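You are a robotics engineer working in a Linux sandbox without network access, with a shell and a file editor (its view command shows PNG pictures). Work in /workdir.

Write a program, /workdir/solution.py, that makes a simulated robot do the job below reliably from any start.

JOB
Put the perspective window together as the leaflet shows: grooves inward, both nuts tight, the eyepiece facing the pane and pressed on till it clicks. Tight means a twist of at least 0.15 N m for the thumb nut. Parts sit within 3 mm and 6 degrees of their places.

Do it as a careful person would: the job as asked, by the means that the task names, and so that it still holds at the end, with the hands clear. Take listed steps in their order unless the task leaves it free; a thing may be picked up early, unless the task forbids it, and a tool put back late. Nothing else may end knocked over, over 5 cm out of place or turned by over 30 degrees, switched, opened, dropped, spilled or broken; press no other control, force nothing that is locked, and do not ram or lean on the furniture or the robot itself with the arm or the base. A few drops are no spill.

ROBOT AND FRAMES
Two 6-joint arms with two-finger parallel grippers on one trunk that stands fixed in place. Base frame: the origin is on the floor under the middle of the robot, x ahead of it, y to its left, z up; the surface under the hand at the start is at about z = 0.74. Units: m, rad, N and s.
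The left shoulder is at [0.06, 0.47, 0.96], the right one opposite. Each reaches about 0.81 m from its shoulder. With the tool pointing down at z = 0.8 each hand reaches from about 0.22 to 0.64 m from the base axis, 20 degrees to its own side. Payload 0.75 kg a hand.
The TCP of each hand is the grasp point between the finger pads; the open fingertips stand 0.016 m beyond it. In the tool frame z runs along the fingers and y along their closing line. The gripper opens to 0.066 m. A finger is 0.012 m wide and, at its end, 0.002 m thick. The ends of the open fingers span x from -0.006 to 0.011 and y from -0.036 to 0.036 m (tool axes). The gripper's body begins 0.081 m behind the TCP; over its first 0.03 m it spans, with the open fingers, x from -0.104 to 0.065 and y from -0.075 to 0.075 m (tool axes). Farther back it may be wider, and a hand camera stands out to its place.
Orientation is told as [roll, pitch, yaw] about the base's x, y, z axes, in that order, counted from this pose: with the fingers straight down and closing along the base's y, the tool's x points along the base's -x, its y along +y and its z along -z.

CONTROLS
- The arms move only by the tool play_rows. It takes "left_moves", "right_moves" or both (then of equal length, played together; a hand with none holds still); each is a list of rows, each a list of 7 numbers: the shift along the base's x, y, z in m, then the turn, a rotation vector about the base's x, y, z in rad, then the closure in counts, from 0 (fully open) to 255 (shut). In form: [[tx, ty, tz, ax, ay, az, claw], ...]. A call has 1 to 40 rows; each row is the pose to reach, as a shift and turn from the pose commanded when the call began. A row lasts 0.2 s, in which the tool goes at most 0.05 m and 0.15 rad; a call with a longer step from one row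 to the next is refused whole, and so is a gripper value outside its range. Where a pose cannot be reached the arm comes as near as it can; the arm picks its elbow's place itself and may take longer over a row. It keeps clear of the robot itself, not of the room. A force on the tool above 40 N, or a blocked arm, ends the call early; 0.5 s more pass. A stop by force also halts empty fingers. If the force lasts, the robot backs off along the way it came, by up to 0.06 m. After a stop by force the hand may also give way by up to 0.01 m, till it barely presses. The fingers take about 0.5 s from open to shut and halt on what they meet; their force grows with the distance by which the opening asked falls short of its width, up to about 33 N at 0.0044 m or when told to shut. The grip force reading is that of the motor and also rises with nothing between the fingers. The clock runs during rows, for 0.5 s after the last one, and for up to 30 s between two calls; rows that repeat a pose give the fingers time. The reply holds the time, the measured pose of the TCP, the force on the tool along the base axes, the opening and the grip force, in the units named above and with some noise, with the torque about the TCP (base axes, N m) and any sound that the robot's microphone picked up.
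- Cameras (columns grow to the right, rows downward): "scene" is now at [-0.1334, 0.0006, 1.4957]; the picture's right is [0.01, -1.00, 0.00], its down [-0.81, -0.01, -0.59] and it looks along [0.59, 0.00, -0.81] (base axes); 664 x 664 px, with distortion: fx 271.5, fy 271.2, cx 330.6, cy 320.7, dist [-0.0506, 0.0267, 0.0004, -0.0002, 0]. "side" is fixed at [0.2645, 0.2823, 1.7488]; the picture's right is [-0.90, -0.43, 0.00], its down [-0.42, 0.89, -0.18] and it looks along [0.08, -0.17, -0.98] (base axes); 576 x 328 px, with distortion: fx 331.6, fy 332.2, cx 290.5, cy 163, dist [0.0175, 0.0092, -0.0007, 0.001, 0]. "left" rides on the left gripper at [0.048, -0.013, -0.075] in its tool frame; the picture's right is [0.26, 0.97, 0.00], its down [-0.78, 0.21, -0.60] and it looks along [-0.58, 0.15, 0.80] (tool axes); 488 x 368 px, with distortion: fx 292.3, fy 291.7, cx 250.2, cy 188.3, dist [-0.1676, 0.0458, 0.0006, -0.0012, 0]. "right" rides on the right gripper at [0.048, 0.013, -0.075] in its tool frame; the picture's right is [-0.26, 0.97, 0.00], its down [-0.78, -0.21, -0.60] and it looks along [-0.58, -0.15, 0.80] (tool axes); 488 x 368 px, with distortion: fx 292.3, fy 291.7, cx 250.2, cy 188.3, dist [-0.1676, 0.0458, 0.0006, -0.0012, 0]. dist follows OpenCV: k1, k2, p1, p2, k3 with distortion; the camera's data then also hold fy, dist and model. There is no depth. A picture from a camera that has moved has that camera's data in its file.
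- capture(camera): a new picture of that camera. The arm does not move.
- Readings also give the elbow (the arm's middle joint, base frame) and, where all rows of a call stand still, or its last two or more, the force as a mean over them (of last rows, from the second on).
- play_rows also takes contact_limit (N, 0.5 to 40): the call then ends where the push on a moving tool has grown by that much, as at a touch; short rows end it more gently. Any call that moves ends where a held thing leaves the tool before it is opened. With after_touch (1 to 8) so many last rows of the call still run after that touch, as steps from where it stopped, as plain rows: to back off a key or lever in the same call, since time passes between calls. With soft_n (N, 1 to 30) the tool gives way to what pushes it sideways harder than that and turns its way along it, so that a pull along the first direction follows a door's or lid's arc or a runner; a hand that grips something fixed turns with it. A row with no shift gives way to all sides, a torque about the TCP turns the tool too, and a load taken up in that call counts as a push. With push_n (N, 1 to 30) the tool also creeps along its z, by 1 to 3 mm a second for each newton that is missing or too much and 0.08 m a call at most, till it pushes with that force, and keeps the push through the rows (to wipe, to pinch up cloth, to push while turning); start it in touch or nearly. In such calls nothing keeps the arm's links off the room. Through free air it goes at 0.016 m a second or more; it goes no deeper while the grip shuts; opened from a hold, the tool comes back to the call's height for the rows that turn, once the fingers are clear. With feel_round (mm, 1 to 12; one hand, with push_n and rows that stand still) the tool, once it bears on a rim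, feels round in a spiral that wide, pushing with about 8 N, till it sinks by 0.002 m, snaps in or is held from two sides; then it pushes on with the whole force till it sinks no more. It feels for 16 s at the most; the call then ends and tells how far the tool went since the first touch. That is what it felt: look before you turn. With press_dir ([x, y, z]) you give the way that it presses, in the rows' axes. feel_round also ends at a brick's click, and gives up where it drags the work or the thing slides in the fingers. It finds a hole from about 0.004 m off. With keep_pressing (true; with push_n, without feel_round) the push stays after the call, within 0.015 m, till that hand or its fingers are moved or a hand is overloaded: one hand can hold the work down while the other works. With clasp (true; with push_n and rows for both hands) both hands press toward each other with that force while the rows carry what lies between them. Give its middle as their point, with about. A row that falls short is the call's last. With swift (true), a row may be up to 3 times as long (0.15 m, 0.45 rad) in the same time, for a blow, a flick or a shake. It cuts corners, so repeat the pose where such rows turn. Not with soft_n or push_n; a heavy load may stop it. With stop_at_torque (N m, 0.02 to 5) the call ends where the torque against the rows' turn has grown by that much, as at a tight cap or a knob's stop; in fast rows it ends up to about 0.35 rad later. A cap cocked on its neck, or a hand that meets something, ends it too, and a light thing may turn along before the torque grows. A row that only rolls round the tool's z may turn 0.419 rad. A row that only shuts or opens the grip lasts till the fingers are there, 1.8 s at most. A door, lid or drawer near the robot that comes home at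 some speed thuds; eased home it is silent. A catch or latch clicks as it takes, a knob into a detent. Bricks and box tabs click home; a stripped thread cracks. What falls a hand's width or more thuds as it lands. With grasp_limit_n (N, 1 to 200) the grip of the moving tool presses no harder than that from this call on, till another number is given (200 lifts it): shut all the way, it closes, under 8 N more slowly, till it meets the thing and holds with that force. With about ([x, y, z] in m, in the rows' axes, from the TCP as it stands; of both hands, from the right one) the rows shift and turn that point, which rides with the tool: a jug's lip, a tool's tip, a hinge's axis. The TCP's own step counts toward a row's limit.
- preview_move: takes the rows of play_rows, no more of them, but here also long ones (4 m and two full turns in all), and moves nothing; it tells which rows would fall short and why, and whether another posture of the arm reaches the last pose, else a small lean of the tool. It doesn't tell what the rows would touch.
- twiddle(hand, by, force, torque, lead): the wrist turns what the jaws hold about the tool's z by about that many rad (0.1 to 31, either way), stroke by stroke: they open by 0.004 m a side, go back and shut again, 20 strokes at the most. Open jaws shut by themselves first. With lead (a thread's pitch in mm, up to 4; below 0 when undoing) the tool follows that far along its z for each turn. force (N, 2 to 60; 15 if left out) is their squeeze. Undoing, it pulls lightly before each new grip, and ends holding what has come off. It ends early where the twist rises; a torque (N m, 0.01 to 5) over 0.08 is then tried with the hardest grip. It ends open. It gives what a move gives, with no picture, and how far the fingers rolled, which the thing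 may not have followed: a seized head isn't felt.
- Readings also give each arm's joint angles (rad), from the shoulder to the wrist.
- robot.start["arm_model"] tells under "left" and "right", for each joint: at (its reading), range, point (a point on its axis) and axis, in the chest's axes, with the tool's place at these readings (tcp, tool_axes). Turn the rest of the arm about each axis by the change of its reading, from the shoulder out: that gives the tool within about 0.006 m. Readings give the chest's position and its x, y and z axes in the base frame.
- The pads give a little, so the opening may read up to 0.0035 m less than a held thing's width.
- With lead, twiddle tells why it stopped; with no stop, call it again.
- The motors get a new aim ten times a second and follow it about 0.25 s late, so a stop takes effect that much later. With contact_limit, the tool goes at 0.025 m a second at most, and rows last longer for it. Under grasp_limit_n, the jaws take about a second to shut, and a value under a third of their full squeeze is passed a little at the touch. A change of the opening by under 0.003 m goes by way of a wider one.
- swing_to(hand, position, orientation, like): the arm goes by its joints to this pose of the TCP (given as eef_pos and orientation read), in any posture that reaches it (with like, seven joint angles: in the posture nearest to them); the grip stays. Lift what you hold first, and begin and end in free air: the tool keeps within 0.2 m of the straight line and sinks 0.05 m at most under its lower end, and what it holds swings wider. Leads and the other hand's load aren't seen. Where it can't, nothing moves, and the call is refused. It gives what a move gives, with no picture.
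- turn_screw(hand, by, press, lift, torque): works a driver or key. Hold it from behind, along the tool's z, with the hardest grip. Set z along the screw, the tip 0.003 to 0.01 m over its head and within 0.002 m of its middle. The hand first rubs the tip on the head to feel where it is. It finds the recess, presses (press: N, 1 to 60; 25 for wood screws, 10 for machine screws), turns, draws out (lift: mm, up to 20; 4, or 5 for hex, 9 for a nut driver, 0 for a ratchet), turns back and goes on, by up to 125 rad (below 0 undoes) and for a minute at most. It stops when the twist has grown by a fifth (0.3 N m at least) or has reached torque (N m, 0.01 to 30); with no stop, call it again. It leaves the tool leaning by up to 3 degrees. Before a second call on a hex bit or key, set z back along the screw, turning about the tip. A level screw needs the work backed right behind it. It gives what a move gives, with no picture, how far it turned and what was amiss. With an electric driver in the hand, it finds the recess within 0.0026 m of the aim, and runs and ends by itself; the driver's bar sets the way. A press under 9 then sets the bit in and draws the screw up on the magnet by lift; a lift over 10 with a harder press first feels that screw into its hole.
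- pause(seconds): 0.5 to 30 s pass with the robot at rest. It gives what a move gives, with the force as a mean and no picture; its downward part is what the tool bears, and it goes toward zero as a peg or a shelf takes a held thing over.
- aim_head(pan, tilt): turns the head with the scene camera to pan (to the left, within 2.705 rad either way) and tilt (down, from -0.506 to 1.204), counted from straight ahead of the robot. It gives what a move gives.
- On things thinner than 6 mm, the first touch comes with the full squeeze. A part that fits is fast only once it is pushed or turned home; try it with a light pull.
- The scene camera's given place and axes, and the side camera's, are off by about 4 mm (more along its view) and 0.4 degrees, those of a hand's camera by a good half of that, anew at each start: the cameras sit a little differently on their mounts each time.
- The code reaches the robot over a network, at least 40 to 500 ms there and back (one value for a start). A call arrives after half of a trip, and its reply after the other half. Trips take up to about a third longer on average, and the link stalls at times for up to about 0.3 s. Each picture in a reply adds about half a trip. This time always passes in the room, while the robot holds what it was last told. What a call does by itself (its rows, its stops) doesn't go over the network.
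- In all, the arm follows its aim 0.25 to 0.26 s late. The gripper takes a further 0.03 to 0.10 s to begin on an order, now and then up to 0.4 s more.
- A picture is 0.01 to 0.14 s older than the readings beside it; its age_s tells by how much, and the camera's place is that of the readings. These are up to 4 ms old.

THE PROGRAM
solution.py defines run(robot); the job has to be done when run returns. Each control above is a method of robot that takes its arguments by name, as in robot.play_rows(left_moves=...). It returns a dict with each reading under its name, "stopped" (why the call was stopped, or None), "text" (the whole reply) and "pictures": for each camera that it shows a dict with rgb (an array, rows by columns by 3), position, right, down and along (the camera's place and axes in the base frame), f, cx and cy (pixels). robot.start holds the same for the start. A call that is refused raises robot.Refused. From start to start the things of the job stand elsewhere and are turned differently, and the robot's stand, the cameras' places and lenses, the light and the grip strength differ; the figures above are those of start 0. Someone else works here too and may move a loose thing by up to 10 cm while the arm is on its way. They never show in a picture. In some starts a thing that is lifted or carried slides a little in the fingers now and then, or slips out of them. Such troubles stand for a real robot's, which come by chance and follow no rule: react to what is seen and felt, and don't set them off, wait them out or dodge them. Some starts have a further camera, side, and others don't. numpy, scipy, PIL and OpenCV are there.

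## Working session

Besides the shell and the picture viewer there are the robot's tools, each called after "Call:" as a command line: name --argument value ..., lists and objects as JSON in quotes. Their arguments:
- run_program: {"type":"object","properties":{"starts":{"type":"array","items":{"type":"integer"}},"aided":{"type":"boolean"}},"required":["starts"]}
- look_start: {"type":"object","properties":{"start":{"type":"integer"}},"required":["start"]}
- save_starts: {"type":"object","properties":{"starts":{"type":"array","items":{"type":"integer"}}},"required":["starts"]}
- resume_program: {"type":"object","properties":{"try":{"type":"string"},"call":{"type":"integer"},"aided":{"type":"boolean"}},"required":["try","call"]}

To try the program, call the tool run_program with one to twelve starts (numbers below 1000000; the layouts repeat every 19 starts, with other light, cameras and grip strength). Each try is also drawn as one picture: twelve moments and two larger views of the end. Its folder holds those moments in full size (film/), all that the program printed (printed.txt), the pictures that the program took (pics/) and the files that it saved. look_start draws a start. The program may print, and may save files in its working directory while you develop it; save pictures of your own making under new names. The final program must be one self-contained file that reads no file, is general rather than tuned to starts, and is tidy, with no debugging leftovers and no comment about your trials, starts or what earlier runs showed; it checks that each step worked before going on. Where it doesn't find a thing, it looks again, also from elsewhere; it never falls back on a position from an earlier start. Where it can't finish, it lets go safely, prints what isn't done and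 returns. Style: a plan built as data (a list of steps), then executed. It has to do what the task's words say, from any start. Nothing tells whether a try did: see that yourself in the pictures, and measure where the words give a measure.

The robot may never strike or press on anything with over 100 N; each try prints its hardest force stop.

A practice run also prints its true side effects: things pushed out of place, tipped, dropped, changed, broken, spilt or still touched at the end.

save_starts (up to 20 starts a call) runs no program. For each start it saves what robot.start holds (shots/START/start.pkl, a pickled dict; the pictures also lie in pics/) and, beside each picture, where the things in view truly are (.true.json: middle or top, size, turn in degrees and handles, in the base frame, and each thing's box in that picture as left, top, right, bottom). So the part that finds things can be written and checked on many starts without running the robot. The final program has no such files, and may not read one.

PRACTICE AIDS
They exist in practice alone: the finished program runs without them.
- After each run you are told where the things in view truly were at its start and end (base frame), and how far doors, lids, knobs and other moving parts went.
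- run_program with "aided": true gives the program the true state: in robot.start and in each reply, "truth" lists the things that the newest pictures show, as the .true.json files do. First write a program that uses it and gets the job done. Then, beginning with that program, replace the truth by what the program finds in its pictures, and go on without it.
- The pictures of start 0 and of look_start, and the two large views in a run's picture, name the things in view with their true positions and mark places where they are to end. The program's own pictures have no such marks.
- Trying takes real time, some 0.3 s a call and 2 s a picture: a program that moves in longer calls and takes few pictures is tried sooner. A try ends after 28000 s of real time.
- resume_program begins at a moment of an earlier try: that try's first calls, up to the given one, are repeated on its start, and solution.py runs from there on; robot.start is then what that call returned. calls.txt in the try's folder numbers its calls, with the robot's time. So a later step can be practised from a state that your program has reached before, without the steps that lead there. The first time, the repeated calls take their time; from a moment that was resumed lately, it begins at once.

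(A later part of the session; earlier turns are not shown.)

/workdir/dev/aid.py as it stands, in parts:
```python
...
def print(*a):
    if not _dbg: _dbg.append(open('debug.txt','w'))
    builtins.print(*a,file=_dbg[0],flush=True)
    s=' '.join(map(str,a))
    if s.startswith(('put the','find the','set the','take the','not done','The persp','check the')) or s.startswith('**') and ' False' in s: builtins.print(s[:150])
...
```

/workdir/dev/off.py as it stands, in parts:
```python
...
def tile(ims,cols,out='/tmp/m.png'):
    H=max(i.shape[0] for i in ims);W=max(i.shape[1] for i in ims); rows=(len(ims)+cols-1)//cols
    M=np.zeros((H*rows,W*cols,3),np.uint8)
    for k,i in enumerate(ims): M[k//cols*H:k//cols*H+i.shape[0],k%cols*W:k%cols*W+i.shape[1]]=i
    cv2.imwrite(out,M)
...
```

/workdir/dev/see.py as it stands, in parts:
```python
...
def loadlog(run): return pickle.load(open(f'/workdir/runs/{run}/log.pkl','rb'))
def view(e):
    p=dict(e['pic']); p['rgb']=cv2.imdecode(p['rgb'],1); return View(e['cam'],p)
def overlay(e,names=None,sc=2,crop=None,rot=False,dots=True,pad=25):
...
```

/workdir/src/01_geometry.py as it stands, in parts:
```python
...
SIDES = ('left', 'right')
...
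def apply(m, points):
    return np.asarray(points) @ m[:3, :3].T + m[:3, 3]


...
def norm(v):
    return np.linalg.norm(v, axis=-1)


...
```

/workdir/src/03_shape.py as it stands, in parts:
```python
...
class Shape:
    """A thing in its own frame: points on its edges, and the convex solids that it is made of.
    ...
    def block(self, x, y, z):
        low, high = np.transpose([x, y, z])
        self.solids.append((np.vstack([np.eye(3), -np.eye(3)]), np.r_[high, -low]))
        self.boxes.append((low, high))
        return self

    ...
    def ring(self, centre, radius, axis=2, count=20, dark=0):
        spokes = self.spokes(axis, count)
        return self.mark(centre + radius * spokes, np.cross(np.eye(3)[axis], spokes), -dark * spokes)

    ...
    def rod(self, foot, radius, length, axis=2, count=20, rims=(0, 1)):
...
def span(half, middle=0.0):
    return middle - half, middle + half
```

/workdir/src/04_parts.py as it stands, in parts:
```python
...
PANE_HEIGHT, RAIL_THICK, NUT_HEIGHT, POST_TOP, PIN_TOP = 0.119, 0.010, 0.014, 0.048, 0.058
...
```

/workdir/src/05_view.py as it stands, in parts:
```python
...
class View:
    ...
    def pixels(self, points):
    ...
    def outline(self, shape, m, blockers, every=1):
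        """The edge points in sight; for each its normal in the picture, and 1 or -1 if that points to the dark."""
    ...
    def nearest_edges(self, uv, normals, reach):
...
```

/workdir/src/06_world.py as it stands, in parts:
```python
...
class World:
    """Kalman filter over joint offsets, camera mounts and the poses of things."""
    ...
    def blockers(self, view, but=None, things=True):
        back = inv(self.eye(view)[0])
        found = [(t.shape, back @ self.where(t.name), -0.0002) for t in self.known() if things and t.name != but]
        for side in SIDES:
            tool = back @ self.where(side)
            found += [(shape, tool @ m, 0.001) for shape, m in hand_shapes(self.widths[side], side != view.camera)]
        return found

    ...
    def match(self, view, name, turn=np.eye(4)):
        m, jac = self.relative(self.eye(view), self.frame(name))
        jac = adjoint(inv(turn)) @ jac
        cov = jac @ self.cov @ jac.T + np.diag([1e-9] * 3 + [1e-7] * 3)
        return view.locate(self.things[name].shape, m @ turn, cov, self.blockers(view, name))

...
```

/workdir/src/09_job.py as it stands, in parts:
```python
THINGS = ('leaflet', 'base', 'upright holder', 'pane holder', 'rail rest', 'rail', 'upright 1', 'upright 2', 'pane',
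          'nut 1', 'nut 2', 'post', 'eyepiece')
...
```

```bash
cd /workdir && cat src/12_layout.py dev/aid.py dev/full.py dev/ed.py dev/see.py dev/calls.py dev/slides.py
```

```text
# ---------------------------------------------------------------- making room and bringing things within reach

BASE_HALF = np.array([0.105, 0.078])


def slide(start, ends, shares):
    """Poses of the base (share, end) on its straight way over the table."""
    shares = np.reshape(shares, (-1, 1))
    x, y = (start[i, 3] + shares * (ends[..., i, 3] - start[i, 3]) for i in (0, 1))
    return flat(x, y, TABLE, yaw_of(start) + shares * wrap(yaw_of(ends) - yaw_of(start)))


def base_gaps(bases, points):
    """Distance of each point from the base's outline, for each pose of the base."""
    local = (points[:, :2] - bases[..., None, :2, 3]) @ bases[..., :2, :2]
    return norm((abs(local) - BASE_HALF).clip(0))


def footprint(world, name):
    points = apply(world.where(name), world.things[name].shape.skin(0.02))
    return np.unique(points[:, :2].round(2), axis=0)


def strangers(job):
    """What stands on the table apart from the base."""
    return [t for t in job.world.known() if job.world.root(t.name) != 'base' and t.parent not in SIDES]


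def work_costs(job, bases):
    """How hard the remaining steps are with the base at each pose."""
    world, total = job.world, np.zeros(len(bases))
    for seat in sorted(set(SEATS) - set(job.fitted), key=lambda seat: SEATS[seat][0] != 'nut'):
        kind, some, options = SEATS[seat][0], total < 6, []
        for side in SIDES:
            taking = np.min([standing_costs(kind, side, world.where(name), world.obstacles([name])) if world.things[name].parent not in SIDES
                             else np.zeros(len(HANDLING[kind].holds)) for name in loose_parts(job, kind)], 0)
            taking = np.minimum(taking, 0.5) if kind in PORTABLE else taking
            if np.isfinite(taking).any():
                options.append((seating_costs(seat, side, bases[some]) + taking).min((1, 2)))
        total[some] += np.min(options, 0) if options else np.inf
    return total


def choose_stand(job):
    """Where the base should stand, or None if it stands well enough."""
    world, now = job.world, job.world.where('base')
    x, y, yaw = grid((0.3, 0.54, 0.02), (-0.2, 0.21, 0.025), (0, 6.2, np.pi / 12)).T
    bases = flat(x, y, TABLE, yaw)
    swing = abs(wrap(yaw - yaw_of(now)))
    costs = 0.7 + 3 * norm(bases[:, :2, 3] - now[:2, 3]) + 0.3 * swing + 0.4 * (swing > 1.3)
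    overhang = -inset(job.table, apply_each(bases, grid((-1, 2, 2), (-1, 2, 2), (0, 1)) * [*BASE_HALF, 0])).min(1)
    costs += np.where(overhang > 0.025, np.inf, 15 * (overhang + 0.015).clip(0))
    for thing in strangers(job):
        some, points = np.isfinite(costs), footprint(world, thing.name)
        gaps = base_gaps(slide(now, bases[some], np.linspace(0.15, 1, 6)), points).min((0, 2))
        if thing.kind in PORTABLE:
            costs[some] += 0.5 * (gaps < 0.035)
        else:
            least = min(0.02, base_gaps(now, points).min() - 0.003)
            costs[some] += np.where(gaps < least, np.inf, 20 * (0.04 - gaps).clip(0))
    some = np.isfinite(costs)
    bases = np.concatenate([[now], bases[some]])
    costs = np.r_[0, costs[some]] + work_costs(job, np.concatenate([[now], pose((0.012, 0, 0)) @ bases[1:]]))
    if not np.isfinite(costs.min()):
        raise Trouble('there is no place for the base from which the parts are within reach')
    print('stand', costs[0], costs.min(), bases[costs.argmin()][:2, 3] * 1000, np.degrees(yaw_of(bases[costs.argmin()])))
    return bases[costs.argmin()] if costs.argmin() else None


@dataclass
class Pinch:
    """How the shut fingers of one hand bear on an edge of the base."""
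    side: str
    line: np.ndarray  # a frame on the base, whose y axis runs out through both fingertips
    reach: float  # where on that axis the edge is
    swivel: float
    lean: float

    def tools(self, bases, gap):
        tools = bases @ self.line @ pose((0, self.reach + np.sign(self.reach) * gap, 0.011))
        tools[..., :3, :3] = tool_axes(bearing(tools[..., :3, 3] - SHOULDER[self.side]) + self.swivel, self.lean)
        return tools @ pose(-0.016 * UP)


def choose_pinch(job, goal):
    """How two hands can slide the base toward a goal: the pose reached and the two pinches."""
    world, now, options = job.world, job.world.where('base'), []
    others = world.obstacles(['base'] + [t.name for t in strangers(job) if t.kind in PORTABLE])

    def cost(pinch, way):
        tools = pinch.tools(way, 0.01)
        gap = hand_gaps(raised(tools, 0.01), 0, [(shape, raised(m, 0.01)) for shape, m in others]).min()
        if gap < 0.003 or hand_gaps(raised(tools[:1], 0.01), 0, [(SHAPES['base'], raised(now, 0.01))]) < -0.003:
            return np.inf
        return reach_costs(pinch.side, tools, (0, 0.05)).max() + abs(pinch.lean - 0.35) + 0.3 * abs(pinch.swivel) + 40 * max(0.01 - gap, 0)

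    for share, k, offset in itertools.product((1, 0.8, 0.6, 0.45, 0.3), range(4), (0, 0.7, -0.7)):
        way, line = slide(now, goal, np.linspace(0, share, 5))[:, 0], turned(4)[k] @ pose((offset * BASE_HALF[k % 2], 0, 0))
        slant = 1 - (way @ line)[:, 1, 1].min()
        total = 3 * (1 - share) + slant + 0.4 * abs(offset)
        if slant < 0.7 and total < min([option[0] for option in options], default=np.inf):
            pinches = [min((Pinch(side, line, sign * BASE_HALF[1 - k % 2], swivel, lean) for swivel in (0, 0.6, -0.6)
                            for lean in (0.15, 0.35, 0.55, 0.75)), key=lambda pinch: cost(pinch, way))
                       for side, sign in zip(SIDES, (1, -1))]
            left, right = (solve(pinch.side, pinch.tools(way[::2], 0)) for pinch in pinches)
            if all(world.clearance('left', a, 0, obstacles=(), other=[b]) > -0.005 for a, b in zip(left, right)):
                options.append((total + sum(cost(pinch, way) for pinch in pinches), way[-1], pinches))
    if not np.isfinite(min([option[0] for option in options], default=np.inf)):
        raise Trouble('the hands cannot get at the base to move it')
    return min(options, key=lambda option: option[0])[1:]


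def slide_base(job, end, pinches):
    """Pinches the base between the shut fingers of both hands and slides it over the table."""
    world, line = job.world, pinches[0].line

    def both(bases, gaps, **options):
        paths = {p.side: [p.tools(m, gap) for m, gap in zip(bases, gaps)] for p in pinches}
        rows = {side + '_moves': [[*map(float, m[:3, 3] - path[0][:3, 3]), *map(float, rotvec(m @ inv(path[0]))), 255]
                                  for m in path[1:]] for side, path in paths.items()}
        return job.call('play_rows', **rows, **options)

    def felt():
        left, right = (apply(job.arms[side].tool, 0.016 * UP) for side in SIDES)
        return flat(*(left + right)[:2] / 2, TABLE, bearing(left - right) - np.pi / 2) @ inv(line)

    for p in pinches:
        job.arms[p.side].travel(raised(p.tools(world.where('base'), 0.012), 0.05), 255)
        job.look(p.side)
    now = world.where('base')
    for p in pinches:
        job.arms[p.side].glide(raised(p.tools(now, 0.01), 0.003))
        job.arms[p.side].settle(p.tools(now, 0.01), 0.003, tries=2)
    both([now] * 4, (0.01, 0.007, 0.004, 0.004))
    both([now] * 7, [0] * 7, clasp=True, push_n=5)
    for _ in range(3):
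        miss = between(felt(), end)
        print('   felt', felt()[:2, 3] * 1000, round(np.degrees(yaw_of(felt()))), miss[[0, 1, 5]] * 1000, np.array([apply(a.tool, 0.016 * UP)[2] for a in job.arms.values()]) * 1000)
        far = norm(miss[:2]) + 0.1 * abs(miss[5])
        if far < 0.008:
            break
        way = slide(felt(), end, np.r_[np.linspace(0, 1, min(int(far / 0.01) + 3, 37)), 1, 1])[:, 0]
        if both(way, [0] * len(way), clasp=True, push_n=5)['stopped']:
            break
    now = felt()
    both([now] * 5, (0, 0.008, 0.016, 0.024, 0.024))
    world.put('base', None, now, (0.007, 0.007, 0.0002, 0.002, 0.002, 0.06))
    for arm in job.arms.values():
        arm.relax()
        arm.rise(0.05)
    for side in SIDES:
        job.park(MATE[side])
        job.inspect(side, 'base', side)


def move_part(job, name, bases, seats):
    """Sets a small part down where it is out of the way of the base and easy to take to one of the seats."""
    world, kind = job.world, job.world.things[name].kind
    spots = grid((0.2, 0.62, 0.025), (-0.5, 0.51, 0.025), (TABLE, 1))
    others = np.vstack([footprint(world, t.name) for t in strangers(job) if t.name != name])
    room = np.minimum(cdist(spots[:, :2], others).min(1), base_gaps(bases, spots).min(0))
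    free = (room > 0.05) & (inset(job.table, spots) > 0.035)
    spots, room = spots[free], room[free]
    places = flat(spots[:, :1], spots[:, 1:2], TABLE, np.arange(0, 6.2, np.pi / 4))
    base = 0.5 * norm(spots - world.where(name)[:3, 3]) + 8 * (0.09 - room).clip(0)
    taking = {side: standing_costs(kind, side, world.where(name), world.obstacles([name])) for side in SIDES}
    later = {side: np.min([seating_costs(seat, side, bases[-1]).min(0) for seat in seats], 0) for side in SIDES}
    reach = {side: 0.5 * reach_costs(side, places[:, :, None] @ HANDLING[kind].holds, (0, hover_height(kind))) for side in SIDES}
    onward = np.min([(reach[side] + later[side]).min(-1) for side in SIDES], 0).clip(0, 4)
    costs = np.array([reach[side] + 2 * taking[side] + (base[:, None] + onward)[..., None] for side in SIDES])
    obstacles = world.obstacles([name])
    for k in np.argsort(costs, None)[:300]:
        s, spot, turn, hold = np.unravel_index(k, costs.shape)
        tool = places[spot, turn] @ HANDLING[kind].holds[hold]
        if np.isfinite(costs.flat[k]) and hand_gaps(tool[None], HANDLING[kind].gape, obstacles)[0] > -0.001:
            print('move', name, SIDES[s], places[spot, turn][:2, 3] * 1000, costs.flat[k], onward[spot, turn])
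            pick(job, name, SIDES[s], HANDLING[kind].holds[hold])
            return set_down(job, name, places[spot, turn])
    raise Trouble('there is no way to move the %s' % name)


def examine(job, name):
    """A close look at a part from the nearer hand; what only seemed to be that part is dismissed."""
    world, thing = job.world, job.world.things[name]
    for side in sorted(SIDES, key=lambda side: norm(world.where(name)[:3, 3] - SHOULDER[side])):
        job.park(MATE[side])
        if name in job.inspect(side, name, side, (0, 0, HANDLING[thing.kind].height), closely=True):
            return
    if thing.vague:
        job.dismissed.append(apply(world.where(name), thing.core))
    world.lose(name)
    raise Trouble('the %s is not recognised from close by' % name)


def stand_base(job):
    """Brings the base to where the hands can do the remaining steps."""
    world = job.world
    for _ in range(6):
        goal = choose_stand(job)
        if goal is None:
            return
        end, pinches = choose_pinch(job, goal)
        way = slide(world.where('base'), goal, np.linspace(0, 1, 10))[:, 0]
        tips = np.concatenate([p.tools(slide(way[0], end, np.linspace(0, 1, 8))[:, 0], gap) for p in pinches for gap in (0, 0.02)])
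        for thing in [t for t in strangers(job) if t.kind in PORTABLE]:
            m = world.where(thing.name)
            if base_gaps(way[1:], m[None, :3, 3]).min() < 0.04 or hand_gaps(raised(tips, 0.03), 0, [(thing.shape, raised(m, 0.03))]).min() < 0.015:
                examine(job, thing.name)
                move_part(job, thing.name, way, [seat for seat in SEATS if SEATS[seat][0] == thing.kind and seat not in job.fitted])
        for side in SIDES:
            job.park(side)
        slide_base(job, end, pinches)
    raise Trouble('the base does not get to where it is needed')


import pickle,builtins
_dbg=[]
def print(*a):
    if not _dbg: _dbg.append(open('debug.txt','w'))
    builtins.print(*a,file=_dbg[0],flush=True)
    s=' '.join(map(str,a))
    if s.startswith(('put the','find the','set the','take the','not done','The persp','check the')) or s.startswith('**') and ' False' in s: builtins.print(s[:150])
np.set_printoptions(precision=1,suppress=True,linewidth=200)
TN={'window base':'base','grooved upright':'upright','grid pane':'pane','top rail':'rail','sight post':'post','thumb nut':'nut'}
def truths(lst):
    out={}; cnt={}
    for t in sorted(lst,key=lambda t:t['centre'][1]):
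        k=TN.get(t['name'],t['name'])
        if k in('upright','nut'): cnt[k]=cnt.get(k,0)+1; k=f'{k} {cnt[k]}'
        out[k]=flat(*t['centre'][:2],t['foot_top_z'][0],np.radians(t['yaw']))
    return out
def lookpose(job,side,target,dist,axes,v=-0.15):
    m=job.world.mounts[side]; d=axes@m[:3,:3]@np.array([0,v,1.]); d/=norm(d)
    return pose(np.array(target)-d*dist-axes@m[:3,3],axes)
import copy
LOG=[]
_take=Job.take_in; _match=World.match; _call=Job.call
def take_in(self,camera,picture):
    v=_take(self,camera,picture)
    p=dict(picture); p['rgb']=cv2.imencode('.png',np.asarray(p['rgb']))[1]
    LOG.append(dict(cam=camera,pic=p,before=state(self.world),res={},t=self.reply['t'])); return v
def state(w): return dict(x=w.x.copy(),cov=w.cov.copy(),rd=dict(w.readings),wd=dict(w.widths),mounts=dict(w.mounts),th={n:(t.parent,t.anchor.copy(),t.found) for n,t in w.things.items()})
def match(self,view,name,*a):
    f=_match(self,view,name,*a)
    if f and LOG and (name not in LOG[-1]["res"] or f["fit"]>LOG[-1]["res"][name]["fit"]): LOG[-1]["res"][name]=f
    return f
CALLS=[]
def call(self,control,**kw):
    r=_call(self,control,**kw)
    CALLS.append(dict(c=control,kw=kw,aim={s:np.copy(a.aim) for s,a in self.arms.items()},rd=dict(self.world.readings),r={k:v for k,v in r.items() if k not in('pictures','truth')}))
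    if r['stopped'] or any(k in kw for k in('feel_round','push_n')) or control=='twiddle':
        print(f"   [{r['t']}] {control}",{k:v for k,v in kw.items() if 'moves' not in k and k!='press_dir'},'stopped:',r['stopped'],'|',' ; '.join(l for l in r['text'].split('\n') if not l.startswith(('left_','right_','chest','head','t:','left joints','right joints','stopped'))))
    return r
def picture(self,camera):
    r=self.robot.capture(camera=camera); v=self.take_in(camera,r['pictures'][camera]); LOG[-1]['truth']=r.get('truth'); return v
Job.picture=picture
Job.take_in=take_in; World.match=match; Job.call=call
def savelog(): pickle.dump(LOG,open('log.pkl','wb')); pickle.dump(CALLS,open('calls.pkl','wb'))
def show(seen): return ' '.join(f"{n}:{f['fit']:.2f}/{f['surprise']:.0f}" for n,f in seen.items())
def aided_init(job):
    tr=truths(job.robot.start['truth'])
    for n in job.world.things:
        if n in tr: job.world.put(n,None,tr[n],(.001,.001,.0001,.001,.001,.01))
    for n,t in job.world.things.items():
        if t.kind in RESTS and n in tr and RESTS[t.kind] in tr: job.world.put(n,RESTS[t.kind],inv(tr[RESTS[t.kind]])@tr[n],(.001,.001,.0002,.005,.005,.01))
    return tr
def rel(job,name,seat): return between(job.world.where('base')@seat,job.world.where(name))*1000
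def truerel(job,name,seat):
    t=truths(job.robot.capture(camera='scene')['truth']); k=name.rstrip(' 12')
    return min((between(t['base']@seat,m)*1000 for n,m in t.items() if n.startswith(k)),key=lambda d:norm(d[:3]))
def brief(seen,*names): return ' '.join(f"{n}:{seen[n]['fit']:.2f}/{seen[n]['surprise']:.0f}" if n in seen else n+':-' for n in names)

class Counted:
    def __init__(self,robot,n=0): self.r=robot; self.n=n; self.start=robot.start; self.Refused=robot.Refused
    def __getattr__(self,k):
        def f(**kw):
            self.n+=1; return getattr(self.r,k)(**kw)
        return f
def checkpoint(job,tag):
    r=job.robot; job.robot=None; views=job.views; reply=job.reply; job.reply={k:v for k,v in reply.items() if k not in('pictures','truth')}
    d=dict(job.__dict__); d.pop('views'); d.pop('world'); d['arms']={s:{k:v for k,v in a.__dict__.items() if k not in('job','world')} for s,a in job.arms.items()}
    d['w']={k:v for k,v in job.world.__dict__.items() if k!='things'}; d['things']={n:{k:v for k,v in t.__dict__.items() if k!='shape'} for n,t in job.world.things.items()}
    d['lens']={s:dict(f=v.focal[0],fy=v.focal[1],cx=v.centre[0],cy=v.centre[1],dist=v.dist,size=tuple(v.size)) for s,v in views.items()}
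    pickle.dump(d,open(f'ck_{r.n}_{tag.replace(" ","")}.pkl','wb')); job.robot=r; job.reply=reply; print('== checkpoint',tag,'call',r.n,'t',reply['t'])
def restore(robot,blob,n):
    import base64,zlib
    d=pickle.loads(zlib.decompress(base64.b85decode(blob))); job=Job.__new__(Job); job.world=w=World(THINGS); w.__dict__.update(d.pop('w'))
    for k,t in d.pop('things').items(): w.things[k].__dict__.update(t)
    arms=d.pop('arms'); lens=d.pop('lens'); job.__dict__.update(d); job.robot=Counted(robot,n); job.arms={s:Arm(job,s) for s in SIDES}
    for s in SIDES: job.arms[s].__dict__.update(arms[s])
    job.views={s:View(s,dict(l,rgb=np.zeros((l['size'][1],l['size'][0],3),np.uint8),position=(0,0,0),right=(1,0,0),down=(0,1,0),along=(0,0,1))) for s,l in lens.items()}
    return job
import time as _t
def truthline(job):
    try: t=truths(job.robot.capture(camera='scene')['truth'])
    except Exception as e: return 'no truth'
    if 'base' not in t: return 'no base'
    out=f"base {t['base'][:2,3]*1000} {np.degrees(yaw_of(t['base'])):.0f} est {between(t['base'],job.world.where('base'))[[0,1,5]]*1000}"
    for seat in list(job.fitted)[-1:]:
        k,m=SEATS[seat]; c=[between(t['base']@m,v) for n,v in t.items() if n.rstrip(' 12')==k]
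        if c: d=min(c,key=lambda d:norm(d[:3])); out+=f" {seat} {d[:3]*1000} {np.degrees(d[5]):.0f}"
    return out
def run(robot):
  t0=_t.time()
  try:
    job=restore(robot,*CK[:2]) if CK else Job(Counted(robot))
    for k,step in enumerate(PLAN):
        if CK and k<int(CK[2]): continue
        step.attempts=ATTEMPTS; checkpoint(job,str(k)); ok=carry_out(job,step); print('**',step.title,ok,truthline(job),f'real {_t.time()-t0:.0f} cpu {_t.process_time():.0f}')
        if not ok or k==STOP: break
  finally: savelog()
STOP=99; ATTEMPTS=2
def sub(f,a,b):
    import glob
    f=glob.glob('/workdir/src/'+f+'*')[0] if f[:2].isdigit() else f
    s=open(f).read(); assert s.count(a)==1,(f,a,s.count(a)); open(f,'w').write(s.replace(a,b))
def cut(f,a,b,new):
    """replace from the start of a up to (not including) b"""
    import glob
    f=glob.glob('/workdir/src/'+f+'*')[0] if f[:2].isdigit() else f
    s=open(f).read(); assert s.count(a)==1,(f,a,s.count(a)); i=s.index(a); j=s.index(b,i+len(a)) if b else len(s)
    open(f,'w').write(s[:i]+new+s[j:])
import pickle,sys
from solution import *
from builtins import print
from dev.off import tile,ortho
def loadlog(run): return pickle.load(open(f'/workdir/runs/{run}/log.pkl','rb'))
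def view(e):
    p=dict(e['pic']); p['rgb']=cv2.imdecode(p['rgb'],1); return View(e['cam'],p)
def overlay(e,names=None,sc=2,crop=None,rot=False,dots=True,pad=25):
    v=view(e); im=cv2.resize(v.rgb[...,::-1],None,fx=sc,fy=sc,interpolation=cv2.INTER_CUBIC).copy(); box=None
    for n,f in e['res'].items():
        if names and n not in names: continue
        P,_=v.outline(SHAPES[n.rstrip(' 12')],f['pose'],()); U=(v.pixels(apply(f['pose'],P))+.5)*sc-.5
        if n==crop and len(U): box=(U.min(0)-pad*sc).clip(0).astype(int),(U.max(0)+pad*sc).astype(int)
        for u in U[::2] if dots else (): cv2.circle(im,(int(round(u[0]*8)),int(round(u[1]*8))),6,(255,0,255) if f['fit']>.45 else (0,0,255),-1,cv2.LINE_AA,3)
    if box is not None: im=im[box[0][1]:box[1][1],box[0][0]:box[1][0]]
    return np.ascontiguousarray(im[::-1,::-1]) if rot else im
if __name__=='__main__':
    L=loadlog(sys.argv[1])
    if len(sys.argv)==2:
        for i,e in enumerate(L): print(i,e['t'],e['cam'],' '.join(f"{n}:{f['fit']:.2f}/{f['surprise']:.0f}" for n,f in e['res'].items() if f['count']>25))
    else:
        ims=[overlay(L[int(i)],sc=float(sys.argv[3]),rot=L[int(i)]['cam'] in SIDES) for i in sys.argv[4:]]
        for im,i in zip(ims,sys.argv[4:]): cv2.putText(im,f"{i} {L[int(i)]['cam']} {L[int(i)]['t']}",(3,14),0,.5,(0,255,255),1)
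        tile(ims,int(sys.argv[2]))
import pickle,sys
from solution import *
from builtins import print
def load(run): return pickle.load(open(f'/workdir/runs/{run}/calls.pkl','rb'))
def sag(side,q):
    class A: pass
    a=A(); a.side=side; return Arm.sag(a,q)
if __name__=='__main__':
  C=load(sys.argv[1]); side=sys.argv[2]
  for i,c in enumerate(C):
    if side+'_moves' in c['kw'] and int(sys.argv[3])<=i<int(sys.argv[4]):
        r=c['r']; q=c['rd'][side]; m=forward(side,q); J=joint_twists(side,q); F=np.array(r[side+'_force']); T=np.array(r[side+'_torque'])+np.cross(m[:3,3],F)
        print(i,r['t'],len(c['kw'][side+'_moves']),'pos',m[:3,3]*1000,'err',(q-c['aim'][side]-sag(side,q))*1000,'tau',J.T@np.r_[F,T],'F',F)
from dev.see import *
import sys
np.set_printoptions(precision=0,suppress=True,linewidth=200)
CZ={'upright':.0775,'pane':.0595,'rail':.005,'nut':.007,'post':.029,'eyepiece':.02}
for run in sys.argv[1:]:
    L=loadlog(run); out=[]; last=None
    for i,e in enumerate(L):
        s=e['before']; names=list(s['th']); held=[(n,p,a) for n,(p,a,*_) in s['th'].items() if p in SIDES]
        if not held: last=None
        for n,p,a in held:
            if e.get('truth'):
                k=6+names.index(n); kind=n.rstrip(' 12'); tool=forward(p,s['rd'][p]+s['x'][6*SIDES.index(p):][:6])
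                m=tool@a@nudge(s['x'][6*k:6*k+6])
                c=[t for t in e['truth'] if TN.get(t['name'],t['name'])==kind]
                if not c: continue
                t=min(c,key=lambda t:norm(np.array(t['centre'])-m[:3,3]))
                d=apply(inv(tool),t['centre'])*1000; d0=apply(inv(tool),apply(m,(0,0,CZ[kind])))*1000
                if norm(d-d0)>45: continue
                if last is None or last[0]!=n: out.append([n,d,[]]); 
                out[-1][2].append(round(float(d[2]-out[-1][1][2]))); last=(n,d)
    print(run,'; '.join(f"{n} {z[-1]}"+(f"{z}" if max(map(abs,z))>3 else '') for n,d,z in out))
```

```bash
cd /workdir && ls runs | tail -8 && ls runs/029* | head -60 && du -sh runs && df -h . | tail -1
```

```text
028_start0
028_start15
028_start25
028_start7
029_start15
029_start25
029_start44
029_start7
runs/029_start15:
calls.pkl
calls.txt
ck_14_1.pkl
ck_2_0.pkl
film
film.png
log.pkl
pics
printed.txt
solution.py

runs/029_start25:
calls.pkl
calls.txt
ck_156_5.pkl
ck_16_1.pkl
ck_17_2.pkl
ck_189_6.pkl
ck_2_0.pkl
ck_58_3.pkl
ck_95_4.pkl
film
film.png
log.pkl
pics
printed.txt
solution.py

runs/029_start44:
calls.pkl
calls.txt
ck_126_4.pkl
ck_168_5.pkl
ck_17_1.pkl
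ck_18_2.pkl
ck_200_6.pkl
ck_2_0.pkl
ck_84_3.pkl
film
film.png
log.pkl
pics
printed.txt
solution.py

runs/029_start7:
calls.pkl
calls.txt
ck_106_4.pkl
ck_14_1.pkl
ck_15_2.pkl
ck_169_5.pkl
ck_216_6.pkl
ck_298_7.pkl
ck_2_0.pkl
ck_56_3.pkl
film
film.png
log.pkl
855M	runs
/dev/vda        252G  2.3G   79G   3% /
```

```bash
cd /workdir && cat runs/029_start7/printed.txt | tail -60 | cut -c1-220; python dev/see.py 029_start7 | tail -50 | cut -c1-200
```

```text
pane:0.73/2 base:0.74/1 [  2.4  -1.9 118.5] [ -2.2 -52.5  -1.3] [0.3 0.3 0.3 2.7 2.3 2.6]
pane:0.74/0 base:0.74/0 [  2.3   1.1 122.8] [  0.2 -57.5   5.3] [0.3 0.3 0.3 2.5 2.3 2.4]
     at [  3.6  -0.5 121.4] [  2.  -63.8  -0.8] 
     at [ -1.3   1.4 114.1] [  2.9 -53.7  -2.6] 
pane:0.73/0 base:0.64/1 [ -2.6   2.  115.6] [  1.9 -58.   -0. ] [0.3 0.3 0.3 2.5 2.3 2.4]
pane:0.73/0 base:0.69/0 [ -2.5  -1.7 115. ] [ -5.6 -57.1  -1. ] [0.3 0.3 0.3 2.5 2.2 2.4]
pane:0.75/0 base:0.65/0 [ -1.9   1.  113.5] [ -0.6 -62.4  -2.7] [0.3 0.3 0.3 2.4 2.2 2.3]
     at [ -2.5   0.  102.8] [ -0.5 -55.   -2.2] 
pane:0.71/1 base:0.64/0 [ -2.5   0.8 102. ] [ -0.1 -56.2  -0.4] [0.3 0.3 0.3 2.4 2.3 2.5]
   ends [ -2.7   0.7 110.5  -2.5   0.8 101.6]
     at [ -3.4   0.2 101.8] [-0.4 11.5 -2.5] 
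pane:0.71/0 base:0.70/1 [ -3.4   1.  101.5] [-0.5 11.3 -3.2] [0.3 0.3 0.3 2.5 2.3 2.5]
   ends [ -3.4   0.5  99.8  -3.4   1.  101.6]
     at [-0.9  0.3  0.4] [  3.4  -3.8 -12. ] 
     at [-0.7  0.4 -0. ] [ 3.6 -5.7 -5. ] 
     at [-1.3  0.6  2.5] [-0.9  1.1  1.2] 
   sits pane:0.63/5 base:0.51/1 [-0.9  1.   0.2  1.7  1.3 -1.3]
** put the pane in its place True base [445.  45.] 46 est [-2.6  6.1 19.5] pane [-1.3  0.8  0. ] 180 real 523 cpu 74
== checkpoint 5 call 169 t 399.3
carry rail right 0.32 [-0.4  0.  -0.9]
rail:0.66/0 base:0.57/0 [-0.9  0.6 27.1] [2.4 0.8 1.5] [0.4 0.3 0.2 4.4 2.  2. ]
rail:0.67/1 base:0.58/0 [ 0.9 -0.2 25.7] [ 0.  -4.7 -1.9] [0.3 0.3 0.2 4.  2.  1.9]
rail:0.68/1 base:0.57/0 [-1.4  0.1 25.2] [-1.   4.3 -0.2] [0.3 0.2 0.2 3.8 2.  1.9]
     at [ 0.4  0.1 18.1] [-1.4  0.7 -2.5] 
     at [ 1.7  0.3 16.8] [  1.1 -11.2  -0.5] 
rail:0.79/0 base:0.57/0 [ 1.2  0.2 16.2] [  2.5 -13.2   0.3] [0.4 0.3 0.2 3.7 2.  2.1]
   ends [ 1.1  0.2 17.2  1.2  0.2 15.2]
     at [0.7 0.1 1.3] [-1.3  1.2 -2.9] 
     at [ 1.2 -0.4  0.6] [-2.1 -0.9 -2.5] 
     at [ 0.6 -0.8  2. ] [2.1 3.3 7.4] 
   sits rail:0.57/1 base:0.66/0 [ 0.3 -0.1  0.3  4.6  4.5  6.4]
** put the rail in its place True base [445.  45.] 46 est [-2.6  7.  19.8] rail [-0.6  0.1  0. ] 0 real 671 cpu 91
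== checkpoint 6 call 216 t 510.5
carry nut 1 left 0.07 [-0.  0. -1.]
   MOVED nut 1 [-6.1  4.2 -3.5 -5.1 -8.1 -0.1] 0.75 0.89
nut 1:0.69/2 base:0.88/0 [ 5.  -5.8 17.9] [-8.9 -4.   1.1] [ 0.3  0.3  0.3  6.4  7.2 69.2]
nut 1:0.73/1 base:0.89/0 [-1.1 -1.4 13.8] [-2.2  7.9  1. ] [ 0.3  0.3  0.3  6.3  6.9 69.2]
nut 1:0.71/0 base:0.89/0 [ 1.6 -0.1 15.8] [ 3.6 -5.1 -0.4] [ 0.3  0.3  0.2  6.1  6.7 69.2]
     at [ 0.2 -0.4  9.2] [-4.7 -0.1 -1.3] 
     at [-0.3 -0.   8. ] [-2.9  2.5  1.7] 
     first [-2.   0.3  5.7]
   [685.5] play_rows {} stopped: stopped in row 8 (left hand): the held thing left the tool; the commanded pose is now the measured one | 
     strokes 6 [-3.1 -2.3 21.8]
   [705.3] play_rows {'stop_at_torque': 0.25} stopped: stopped in row 18 (left hand): the torque grew by the amount asked; the commanded pose is now the measured one | 
   sits nut 1:0.81/1 base:0.87/0 [-0.3 -0.2  0.3  5.1  7.3  0. ]
** put the first nut in its place True base [445.  45.] 46 est [-2.3  7.2 17. ] first nut [-0.1 -0.7  0. ] -56 real 879 cpu 104
== checkpoint 7 call 298 t 710.5
carry nut 2 left 0.05 [-0.  0. -1.]
   MOVED nut 2 [-7.4 -0.1 -4.  -0.3  8.4  0.2] 0.84 0.95
nut 2:0.74/0 base:0.77/1 [ 7.8 -0.5 17.6] [  3.6 -24.    4.3] [ 0.4  0.3  0.3  6.8  8.3 69.3]
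nut 2:0.85/2 base:0.77/1 [ 0.1 -0.7 11.9] [-2.3  0.8 -1.5] [ 0.4  0.3  0.3  6.3  8.5 69.3]
nut 2:0.76/1 base:0.79/0 [-1.3 -1.6 14.8] [-0.5  1.2  0.2] [ 0.3  0.3  0.3  6.1  8.  69.3]
     at [-0.2  1.1 10.2] [3.5 4.  0.5] 
     at [0.7 0.6 8.8] [-2.3 -1.6 -1.7] 
     first [-1.4  0.2  5.8]
   [898.7] play_rows {} stopped: stopped in row 13 (left hand): the held thing left the tool; the commanded pose is now the measured one | 
     strokes 6 [ 8.4  8.4 22.5]
put the second nut in its place: the nut is not on its stud
put the second nut in its place: the base is not recognised
** put the second nut in its place False base [472.  49.] 35 est [-28.6  18.3 207.7] first nut [ 0.2 -0.1  0. ] -56 real 1167 cpu 119
42 362.8 right upright holder:0.77/0 nut 1:0.37/0 base:0.77/0 upright 1:0.51/1
43 362.8 left base:0.69/0 rail rest:0.29/1 pane holder:0.58/0 rail:0.25/1 upright 2:0.72/2 upright 1:0.82/0 pane:0.73/0
44 370.4 right upright holder:0.77/0 base:0.87/0 upright 1:0.57/0
45 370.4 left base:0.65/0 rail rest:0.25/0 pane holder:0.67/0 rail:0.23/2 upright 2:0.71/6 upright 1:0.85/0 pane:0.75/0
46 374.9 right upright holder:0.79/0 base:0.77/0 upright 1:0.57/0
47 374.9 left base:0.64/0 rail rest:0.47/15 pane holder:0.65/0 rail:0.22/2 upright 2:0.70/1 upright 1:0.84/0 pane:0.71/0
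48 380.4 right upright holder:0.74/0 base:0.76/0 upright 1:0.57/0
49 380.4 left base:0.70/1 rail rest:0.54/13 pane holder:0.53/0 rail:0.30/1 upright 2:0.68/0 upright 1:0.84/0 pane:0.71/0
50 399.3 left base:0.51/1 pane holder:0.87/2 upright 2:0.50/2 pane:0.63/5 upright 1:0.82/0
51 411.6 right rail rest:0.73/7 pane holder:0.89/8 rail:0.90/1
52 420.1 right rail rest:0.79/6 rail:0.76/5
53 431.7 right rail:0.77/0
54 441.2 right upright holder:0.95/2 nut 1:0.91/0 base:0.95/1 upright 1:0.90/5 rail:0.91/0
55 447.2 left base:0.65/1 pane holder:0.93/1 upright 2:0.57/1 upright 1:0.73/3 pane:0.49/2 rail:0.71/0
56 463.1 right upright holder:0.95/0 base:0.95/0 nut 1:0.89/0 upright 1:0.78/0 rail:0.88/0
57 463.1 left base:0.58/0 pane holder:0.94/0 upright 2:0.55/0 pane:0.48/0 upright 1:0.69/1 rail:0.66/0
58 478.1 right upright holder:0.93/0 base:0.95/0 nut 1:0.90/0 upright 1:0.86/0 rail:0.87/0
59 478.1 left base:0.58/0 pane holder:0.94/0 upright 2:0.59/0 pane:0.48/0 upright 1:0.66/0 rail:0.67/1
60 491.2 right upright holder:0.94/0 base:0.94/0 nut 1:0.89/0 upright 1:0.80/0 rail:0.88/0
61 491.2 left base:0.59/0 pane holder:0.95/0 upright 2:0.61/0 pane:0.49/0 upright 1:0.69/0 rail:0.68/1
62 497.3 right upright holder:0.91/0 base:0.93/0 nut 1:0.86/0 upright 1:0.82/0 rail:0.85/0
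63 497.3 left base:0.60/0 pane holder:0.95/0 upright 2:0.61/0 pane:0.48/0 upright 1:0.73/0 rail:0.80/0
64 510.5 left base:0.66/0 rail rest:0.73/0 pane holder:0.94/0 upright 2:0.64/0 rail:0.57/1 pane:0.47/0 upright 1:0.84/0
65 520.4 left pane holder:0.91/0 nut 1:0.78/0 base:0.65/0 nut 2:0.83/0 upright 1:0.59/0
66 525.3 left nut 1:0.91/0 nut 2:0.78/4
67 542.0 left nut 2:0.76/2 nut 1:0.77/1
68 550.5 left base:0.96/2 upright holder:0.93/1 upright 2:0.64/1 rail:0.67/2 nut 1:0.89/0
69 556.0 right base:0.89/0 upright holder:0.91/1 upright 2:0.67/1 upright 1:0.43/0 rail:0.78/1 pane:0.46/2 nut 1:0.89/3
70 566.6 left base:0.92/1 upright holder:0.94/1 upright 2:0.65/0 nut 1:0.80/2
71 566.6 right base:0.88/0 upright holder:0.90/1 upright 2:0.66/1 upright 1:0.44/0 rail:0.74/0 pane:0.45/0 nut 1:0.69/2
72 578.9 left base:0.96/0 upright holder:0.95/0 upright 2:0.60/0 nut 1:0.83/0
73 578.9 right base:0.89/0 upright holder:0.89/0 upright 2:0.66/1 upright 1:0.41/1 rail:0.70/0 pane:0.44/3 nut 1:0.77/0
74 593.9 left base:0.96/0 upright holder:0.95/0 upright 2:0.66/0 rail:0.62/0 nut 1:0.82/0
75 593.9 right base:0.89/0 upright holder:0.92/0 upright 2:0.65/1 upright 1:0.41/1 rail:0.71/0 pane:0.44/2 nut 1:0.76/1
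76 710.5 right base:0.87/0 upright holder:0.91/0 upright 2:0.67/0 upright 1:0.41/0 rail:0.74/3 pane:0.44/5 nut 1:0.81/1
77 720.0 left nut 2:0.91/0 upright holder:0.84/1
78 725.6 left nut 2:0.90/0
79 736.9 left nut 2:0.71/0
80 744.2 left upright holder:0.91/0 base:0.93/0 upright 1:0.64/1 rail:0.85/4 nut 2:0.77/0
81 751.0 right base:0.76/3 upright holder:0.94/0 upright 1:0.55/0 rail:0.83/0 pane:0.73/7 upright 2:0.53/7 nut 2:0.95/2
82 763.9 left upright holder:0.92/0 base:0.93/0 upright 1:0.44/3 rail:0.89/2 upright 2:0.37/5 nut 2:0.71/2
83 763.9 right base:0.77/1 upright holder:0.92/0 upright 1:0.54/0 rail:0.84/0 pane:0.70/0 upright 2:0.58/0 nut 2:0.74/0
84 778.8 left upright holder:0.93/0 base:0.90/1 upright 1:0.62/2 rail:0.89/1 nut 2:0.74/0
85 778.8 right base:0.77/1 upright holder:0.93/0 upright 1:0.53/0 rail:0.84/0 pane:0.71/0 upright 2:0.58/0 nut 2:0.85/2
86 793.4 left upright holder:0.93/0 base:0.92/0 upright 1:0.59/1 rail:0.88/1 nut 2:0.72/0
87 793.4 right base:0.79/0 upright holder:0.92/0 upright 1:0.54/0 rail:0.81/0 pane:0.71/0 upright 2:0.59/0 nut 2:0.78/0
88 945.5 scene base:0.69/9 rail rest:0.71/1 upright holder:0.86/0 pane holder:0.88/0 upright 1:0.36/0 upright 2:0.37/5 rail:0.27/13 pane:0.20/3 nut 1:0.44/11 nut 2:0.28/17
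89 945.5 left upright holder:0.95/0 base:0.20/7 upright 1:0.29/8
90 945.5 left upright holder:0.95/0 base:0.19/7 upright 1:0.27/11
91 945.5 left upright holder:0.94/0 base:0.20/6 upright 1:0.30/6
```

```bash
cd /workdir && python - <<'E'
from dev.see import *
L=loadlog('029_start7')
for t in L[81]['truth']:
    if 'nut' in t['name']: print(t)
ims=[overlay(L[i],names=[n],sc=8,crop=n,rot=True,pad=14,dots=d) for d in (False,True) for i,n in ((69,'nut 1'),(81,'nut 2'),(76,'nut 1'),(87,'nut 2'))]
tile(ims,4)
E
```

```text
{'name': 'thumb nut', 'centre': [0.356, 0.021, 0.899], 'size': [0.025, 0.024, 0.014], 'yaw': -10.0, 'tilt': 0, 'foot_top_z': [0.892, 0.906]}
{'name': 'thumb nut', 'centre': [0.465, 0.136, 0.934], 'size': [0.025, 0.024, 0.014], 'yaw': 32.0, 'tilt': 1, 'foot_top_z': [0.927, 0.941]}
```

View /tmp/m.png

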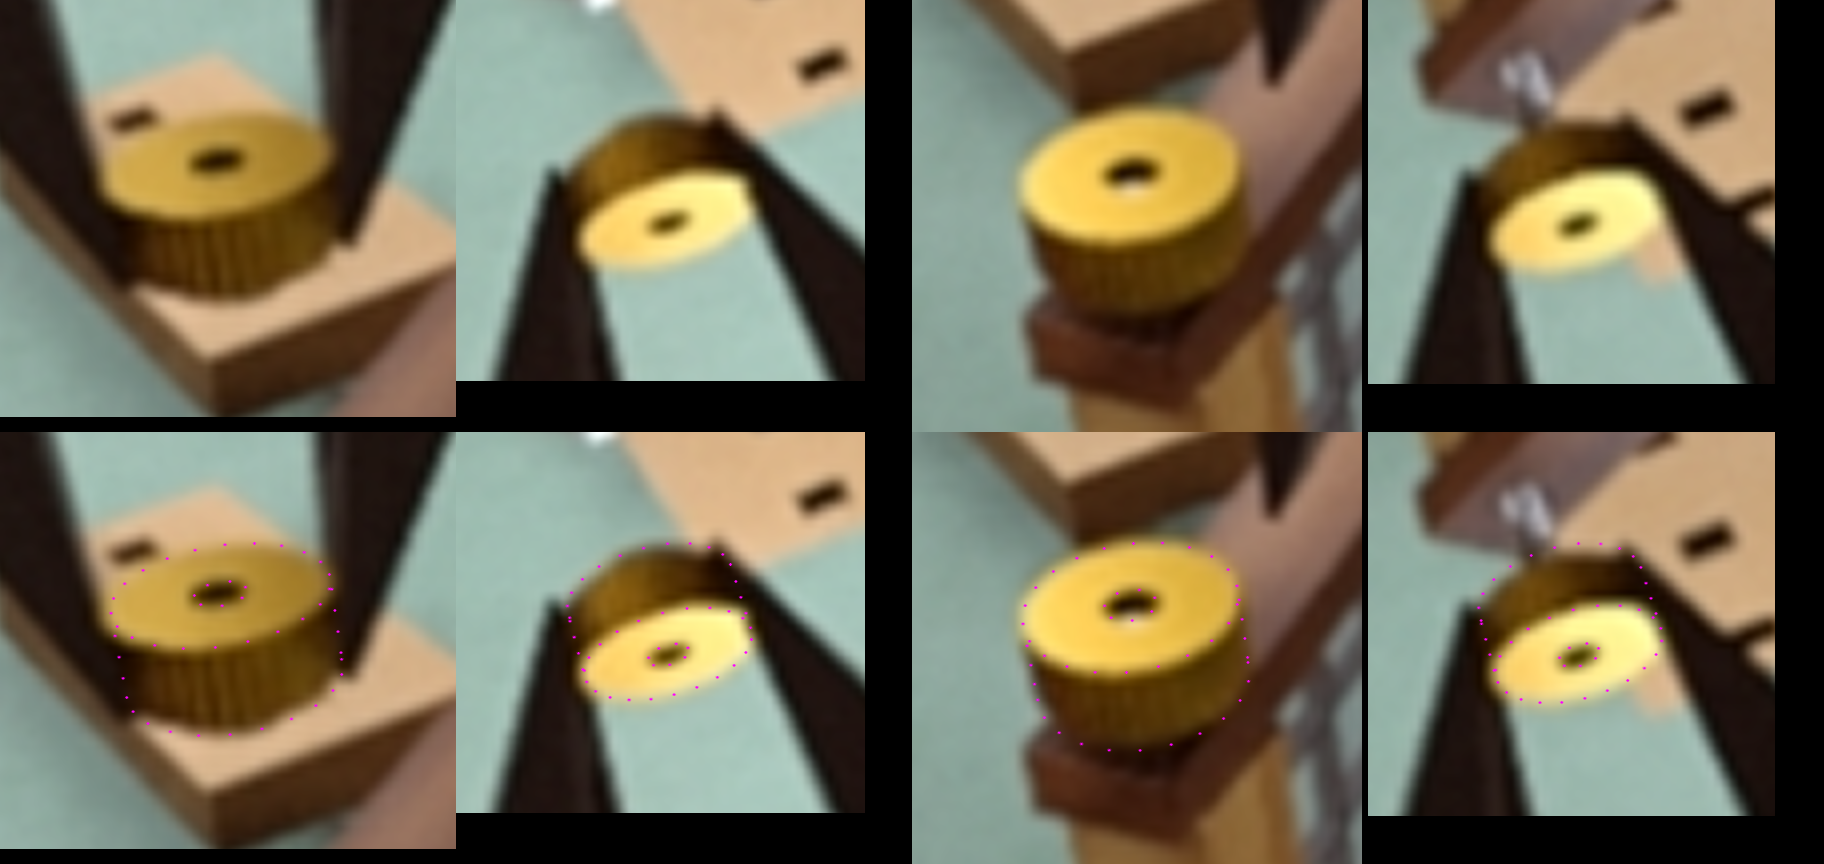

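```bash
cd /workdir && cat > dev/nutfit.py <<'E'
from dev.see import *
import glob,solution as S
def setw(s):
    w=World(THINGS); w.x=s['x'].copy(); w.cov=s['cov'].copy(); w.readings=dict(s['rd']); w.widths=dict(s['wd']); w.mounts=dict(s['mounts'])
    for n,(p,a,f) in s['th'].items(): t=w.things[n]; t.parent,t.anchor,t.found=p,a.copy(),f
    return w
if __name__=='__main__':
  cases=[]
  for run in ('029_start7','029_start25','029_start44','028_start0','028_start7'):
    try: L=loadlog(run)
    except Exception: continue
    for i,e in enumerate(L):
        for n in ('nut 1','nut 2'):
            f=e['res'].get(n)
            if f and e['cam'] in SIDES and norm(f['pose'][:3,3])<0.2 and f['fit']>0.6 and e['before']['th'][n][0] not in SIDES and e['before']['th'][n][2] and len(e['before']['x'])==len(World(THINGS).x):
                cases.append((view(e),setw(e['before']),n))
  print(len(cases))
  for r in (0.012,0.01225,0.0125):
    for low in (0.003,0.0035,0.004,0.0045):
      for bore in (0.0026,0.003):
        sh=Shape().rod((0,0,low),r,NUT_HEIGHT-low,count=44).block(span(0.006),span(0.006),(0,low)).ring((0,0,NUT_HEIGHT),bore,count=14,dark=1)
        out=[]
        for v,w,n in cases:
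            w.things[n].shape=sh; f=w.match(v,n)
            P,N=v.outline(sh,f['pose'],w.blockers(v,n)); off,st=v.nearest_edges(v.pixels(apply(f['pose'],P)),N,1.5)
            out.append((f['fit'],f['surprise'],np.sqrt(np.sum(st*off**2)/st.sum())))
        print(r,low,bore,np.mean(out,0).round(3).tolist())
E
python dev/nutfit.py
```

```text
10
0.012 0.003 0.0026 [0.557, 3.412, 0.992]
0.012 0.003 0.003 [0.604, 3.582, 0.905]
0.012 0.0035 0.0026 [0.557, 2.864, 0.986]
0.012 0.0035 0.003 [0.618, 3.355, 0.902]
0.012 0.004 0.0026 [0.546, 2.304, 1.008]
0.012 0.004 0.003 [0.582, 3.19, 0.95]
0.012 0.0045 0.0026 [0.546, 2.425, 0.983]
0.012 0.0045 0.003 [0.575, 3.279, 0.931]
0.01225 0.003 0.0026 [0.691, 4.08, 0.74]
0.01225 0.003 0.003 [0.816, 4.056, 0.564]
0.01225 0.0035 0.0026 [0.713, 3.715, 0.726]
0.01225 0.0035 0.003 [0.833, 4.186, 0.543]
0.01225 0.004 0.0026 [0.686, 2.93, 0.755]
0.01225 0.004 0.003 [0.828, 4.04, 0.547]
0.01225 0.0045 0.0026 [0.667, 2.872, 0.781]
0.01225 0.0045 0.003 [0.801, 4.049, 0.578]
0.0125 0.003 0.0026 [0.72, 1.607, 0.679]
0.0125 0.003 0.003 [0.844, 1.625, 0.466]
0.0125 0.0035 0.0026 [0.752, 1.605, 0.64]
0.0125 0.0035 0.003 [0.877, 1.609, 0.424]
0.0125 0.004 0.0026 [0.751, 1.635, 0.626]
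0.0125 0.004 0.003 [0.879, 1.65, 0.397]
0.0125 0.0045 0.0026 [0.753, 1.706, 0.632]
0.0125 0.0045 0.003 [0.88, 1.748, 0.401]
```

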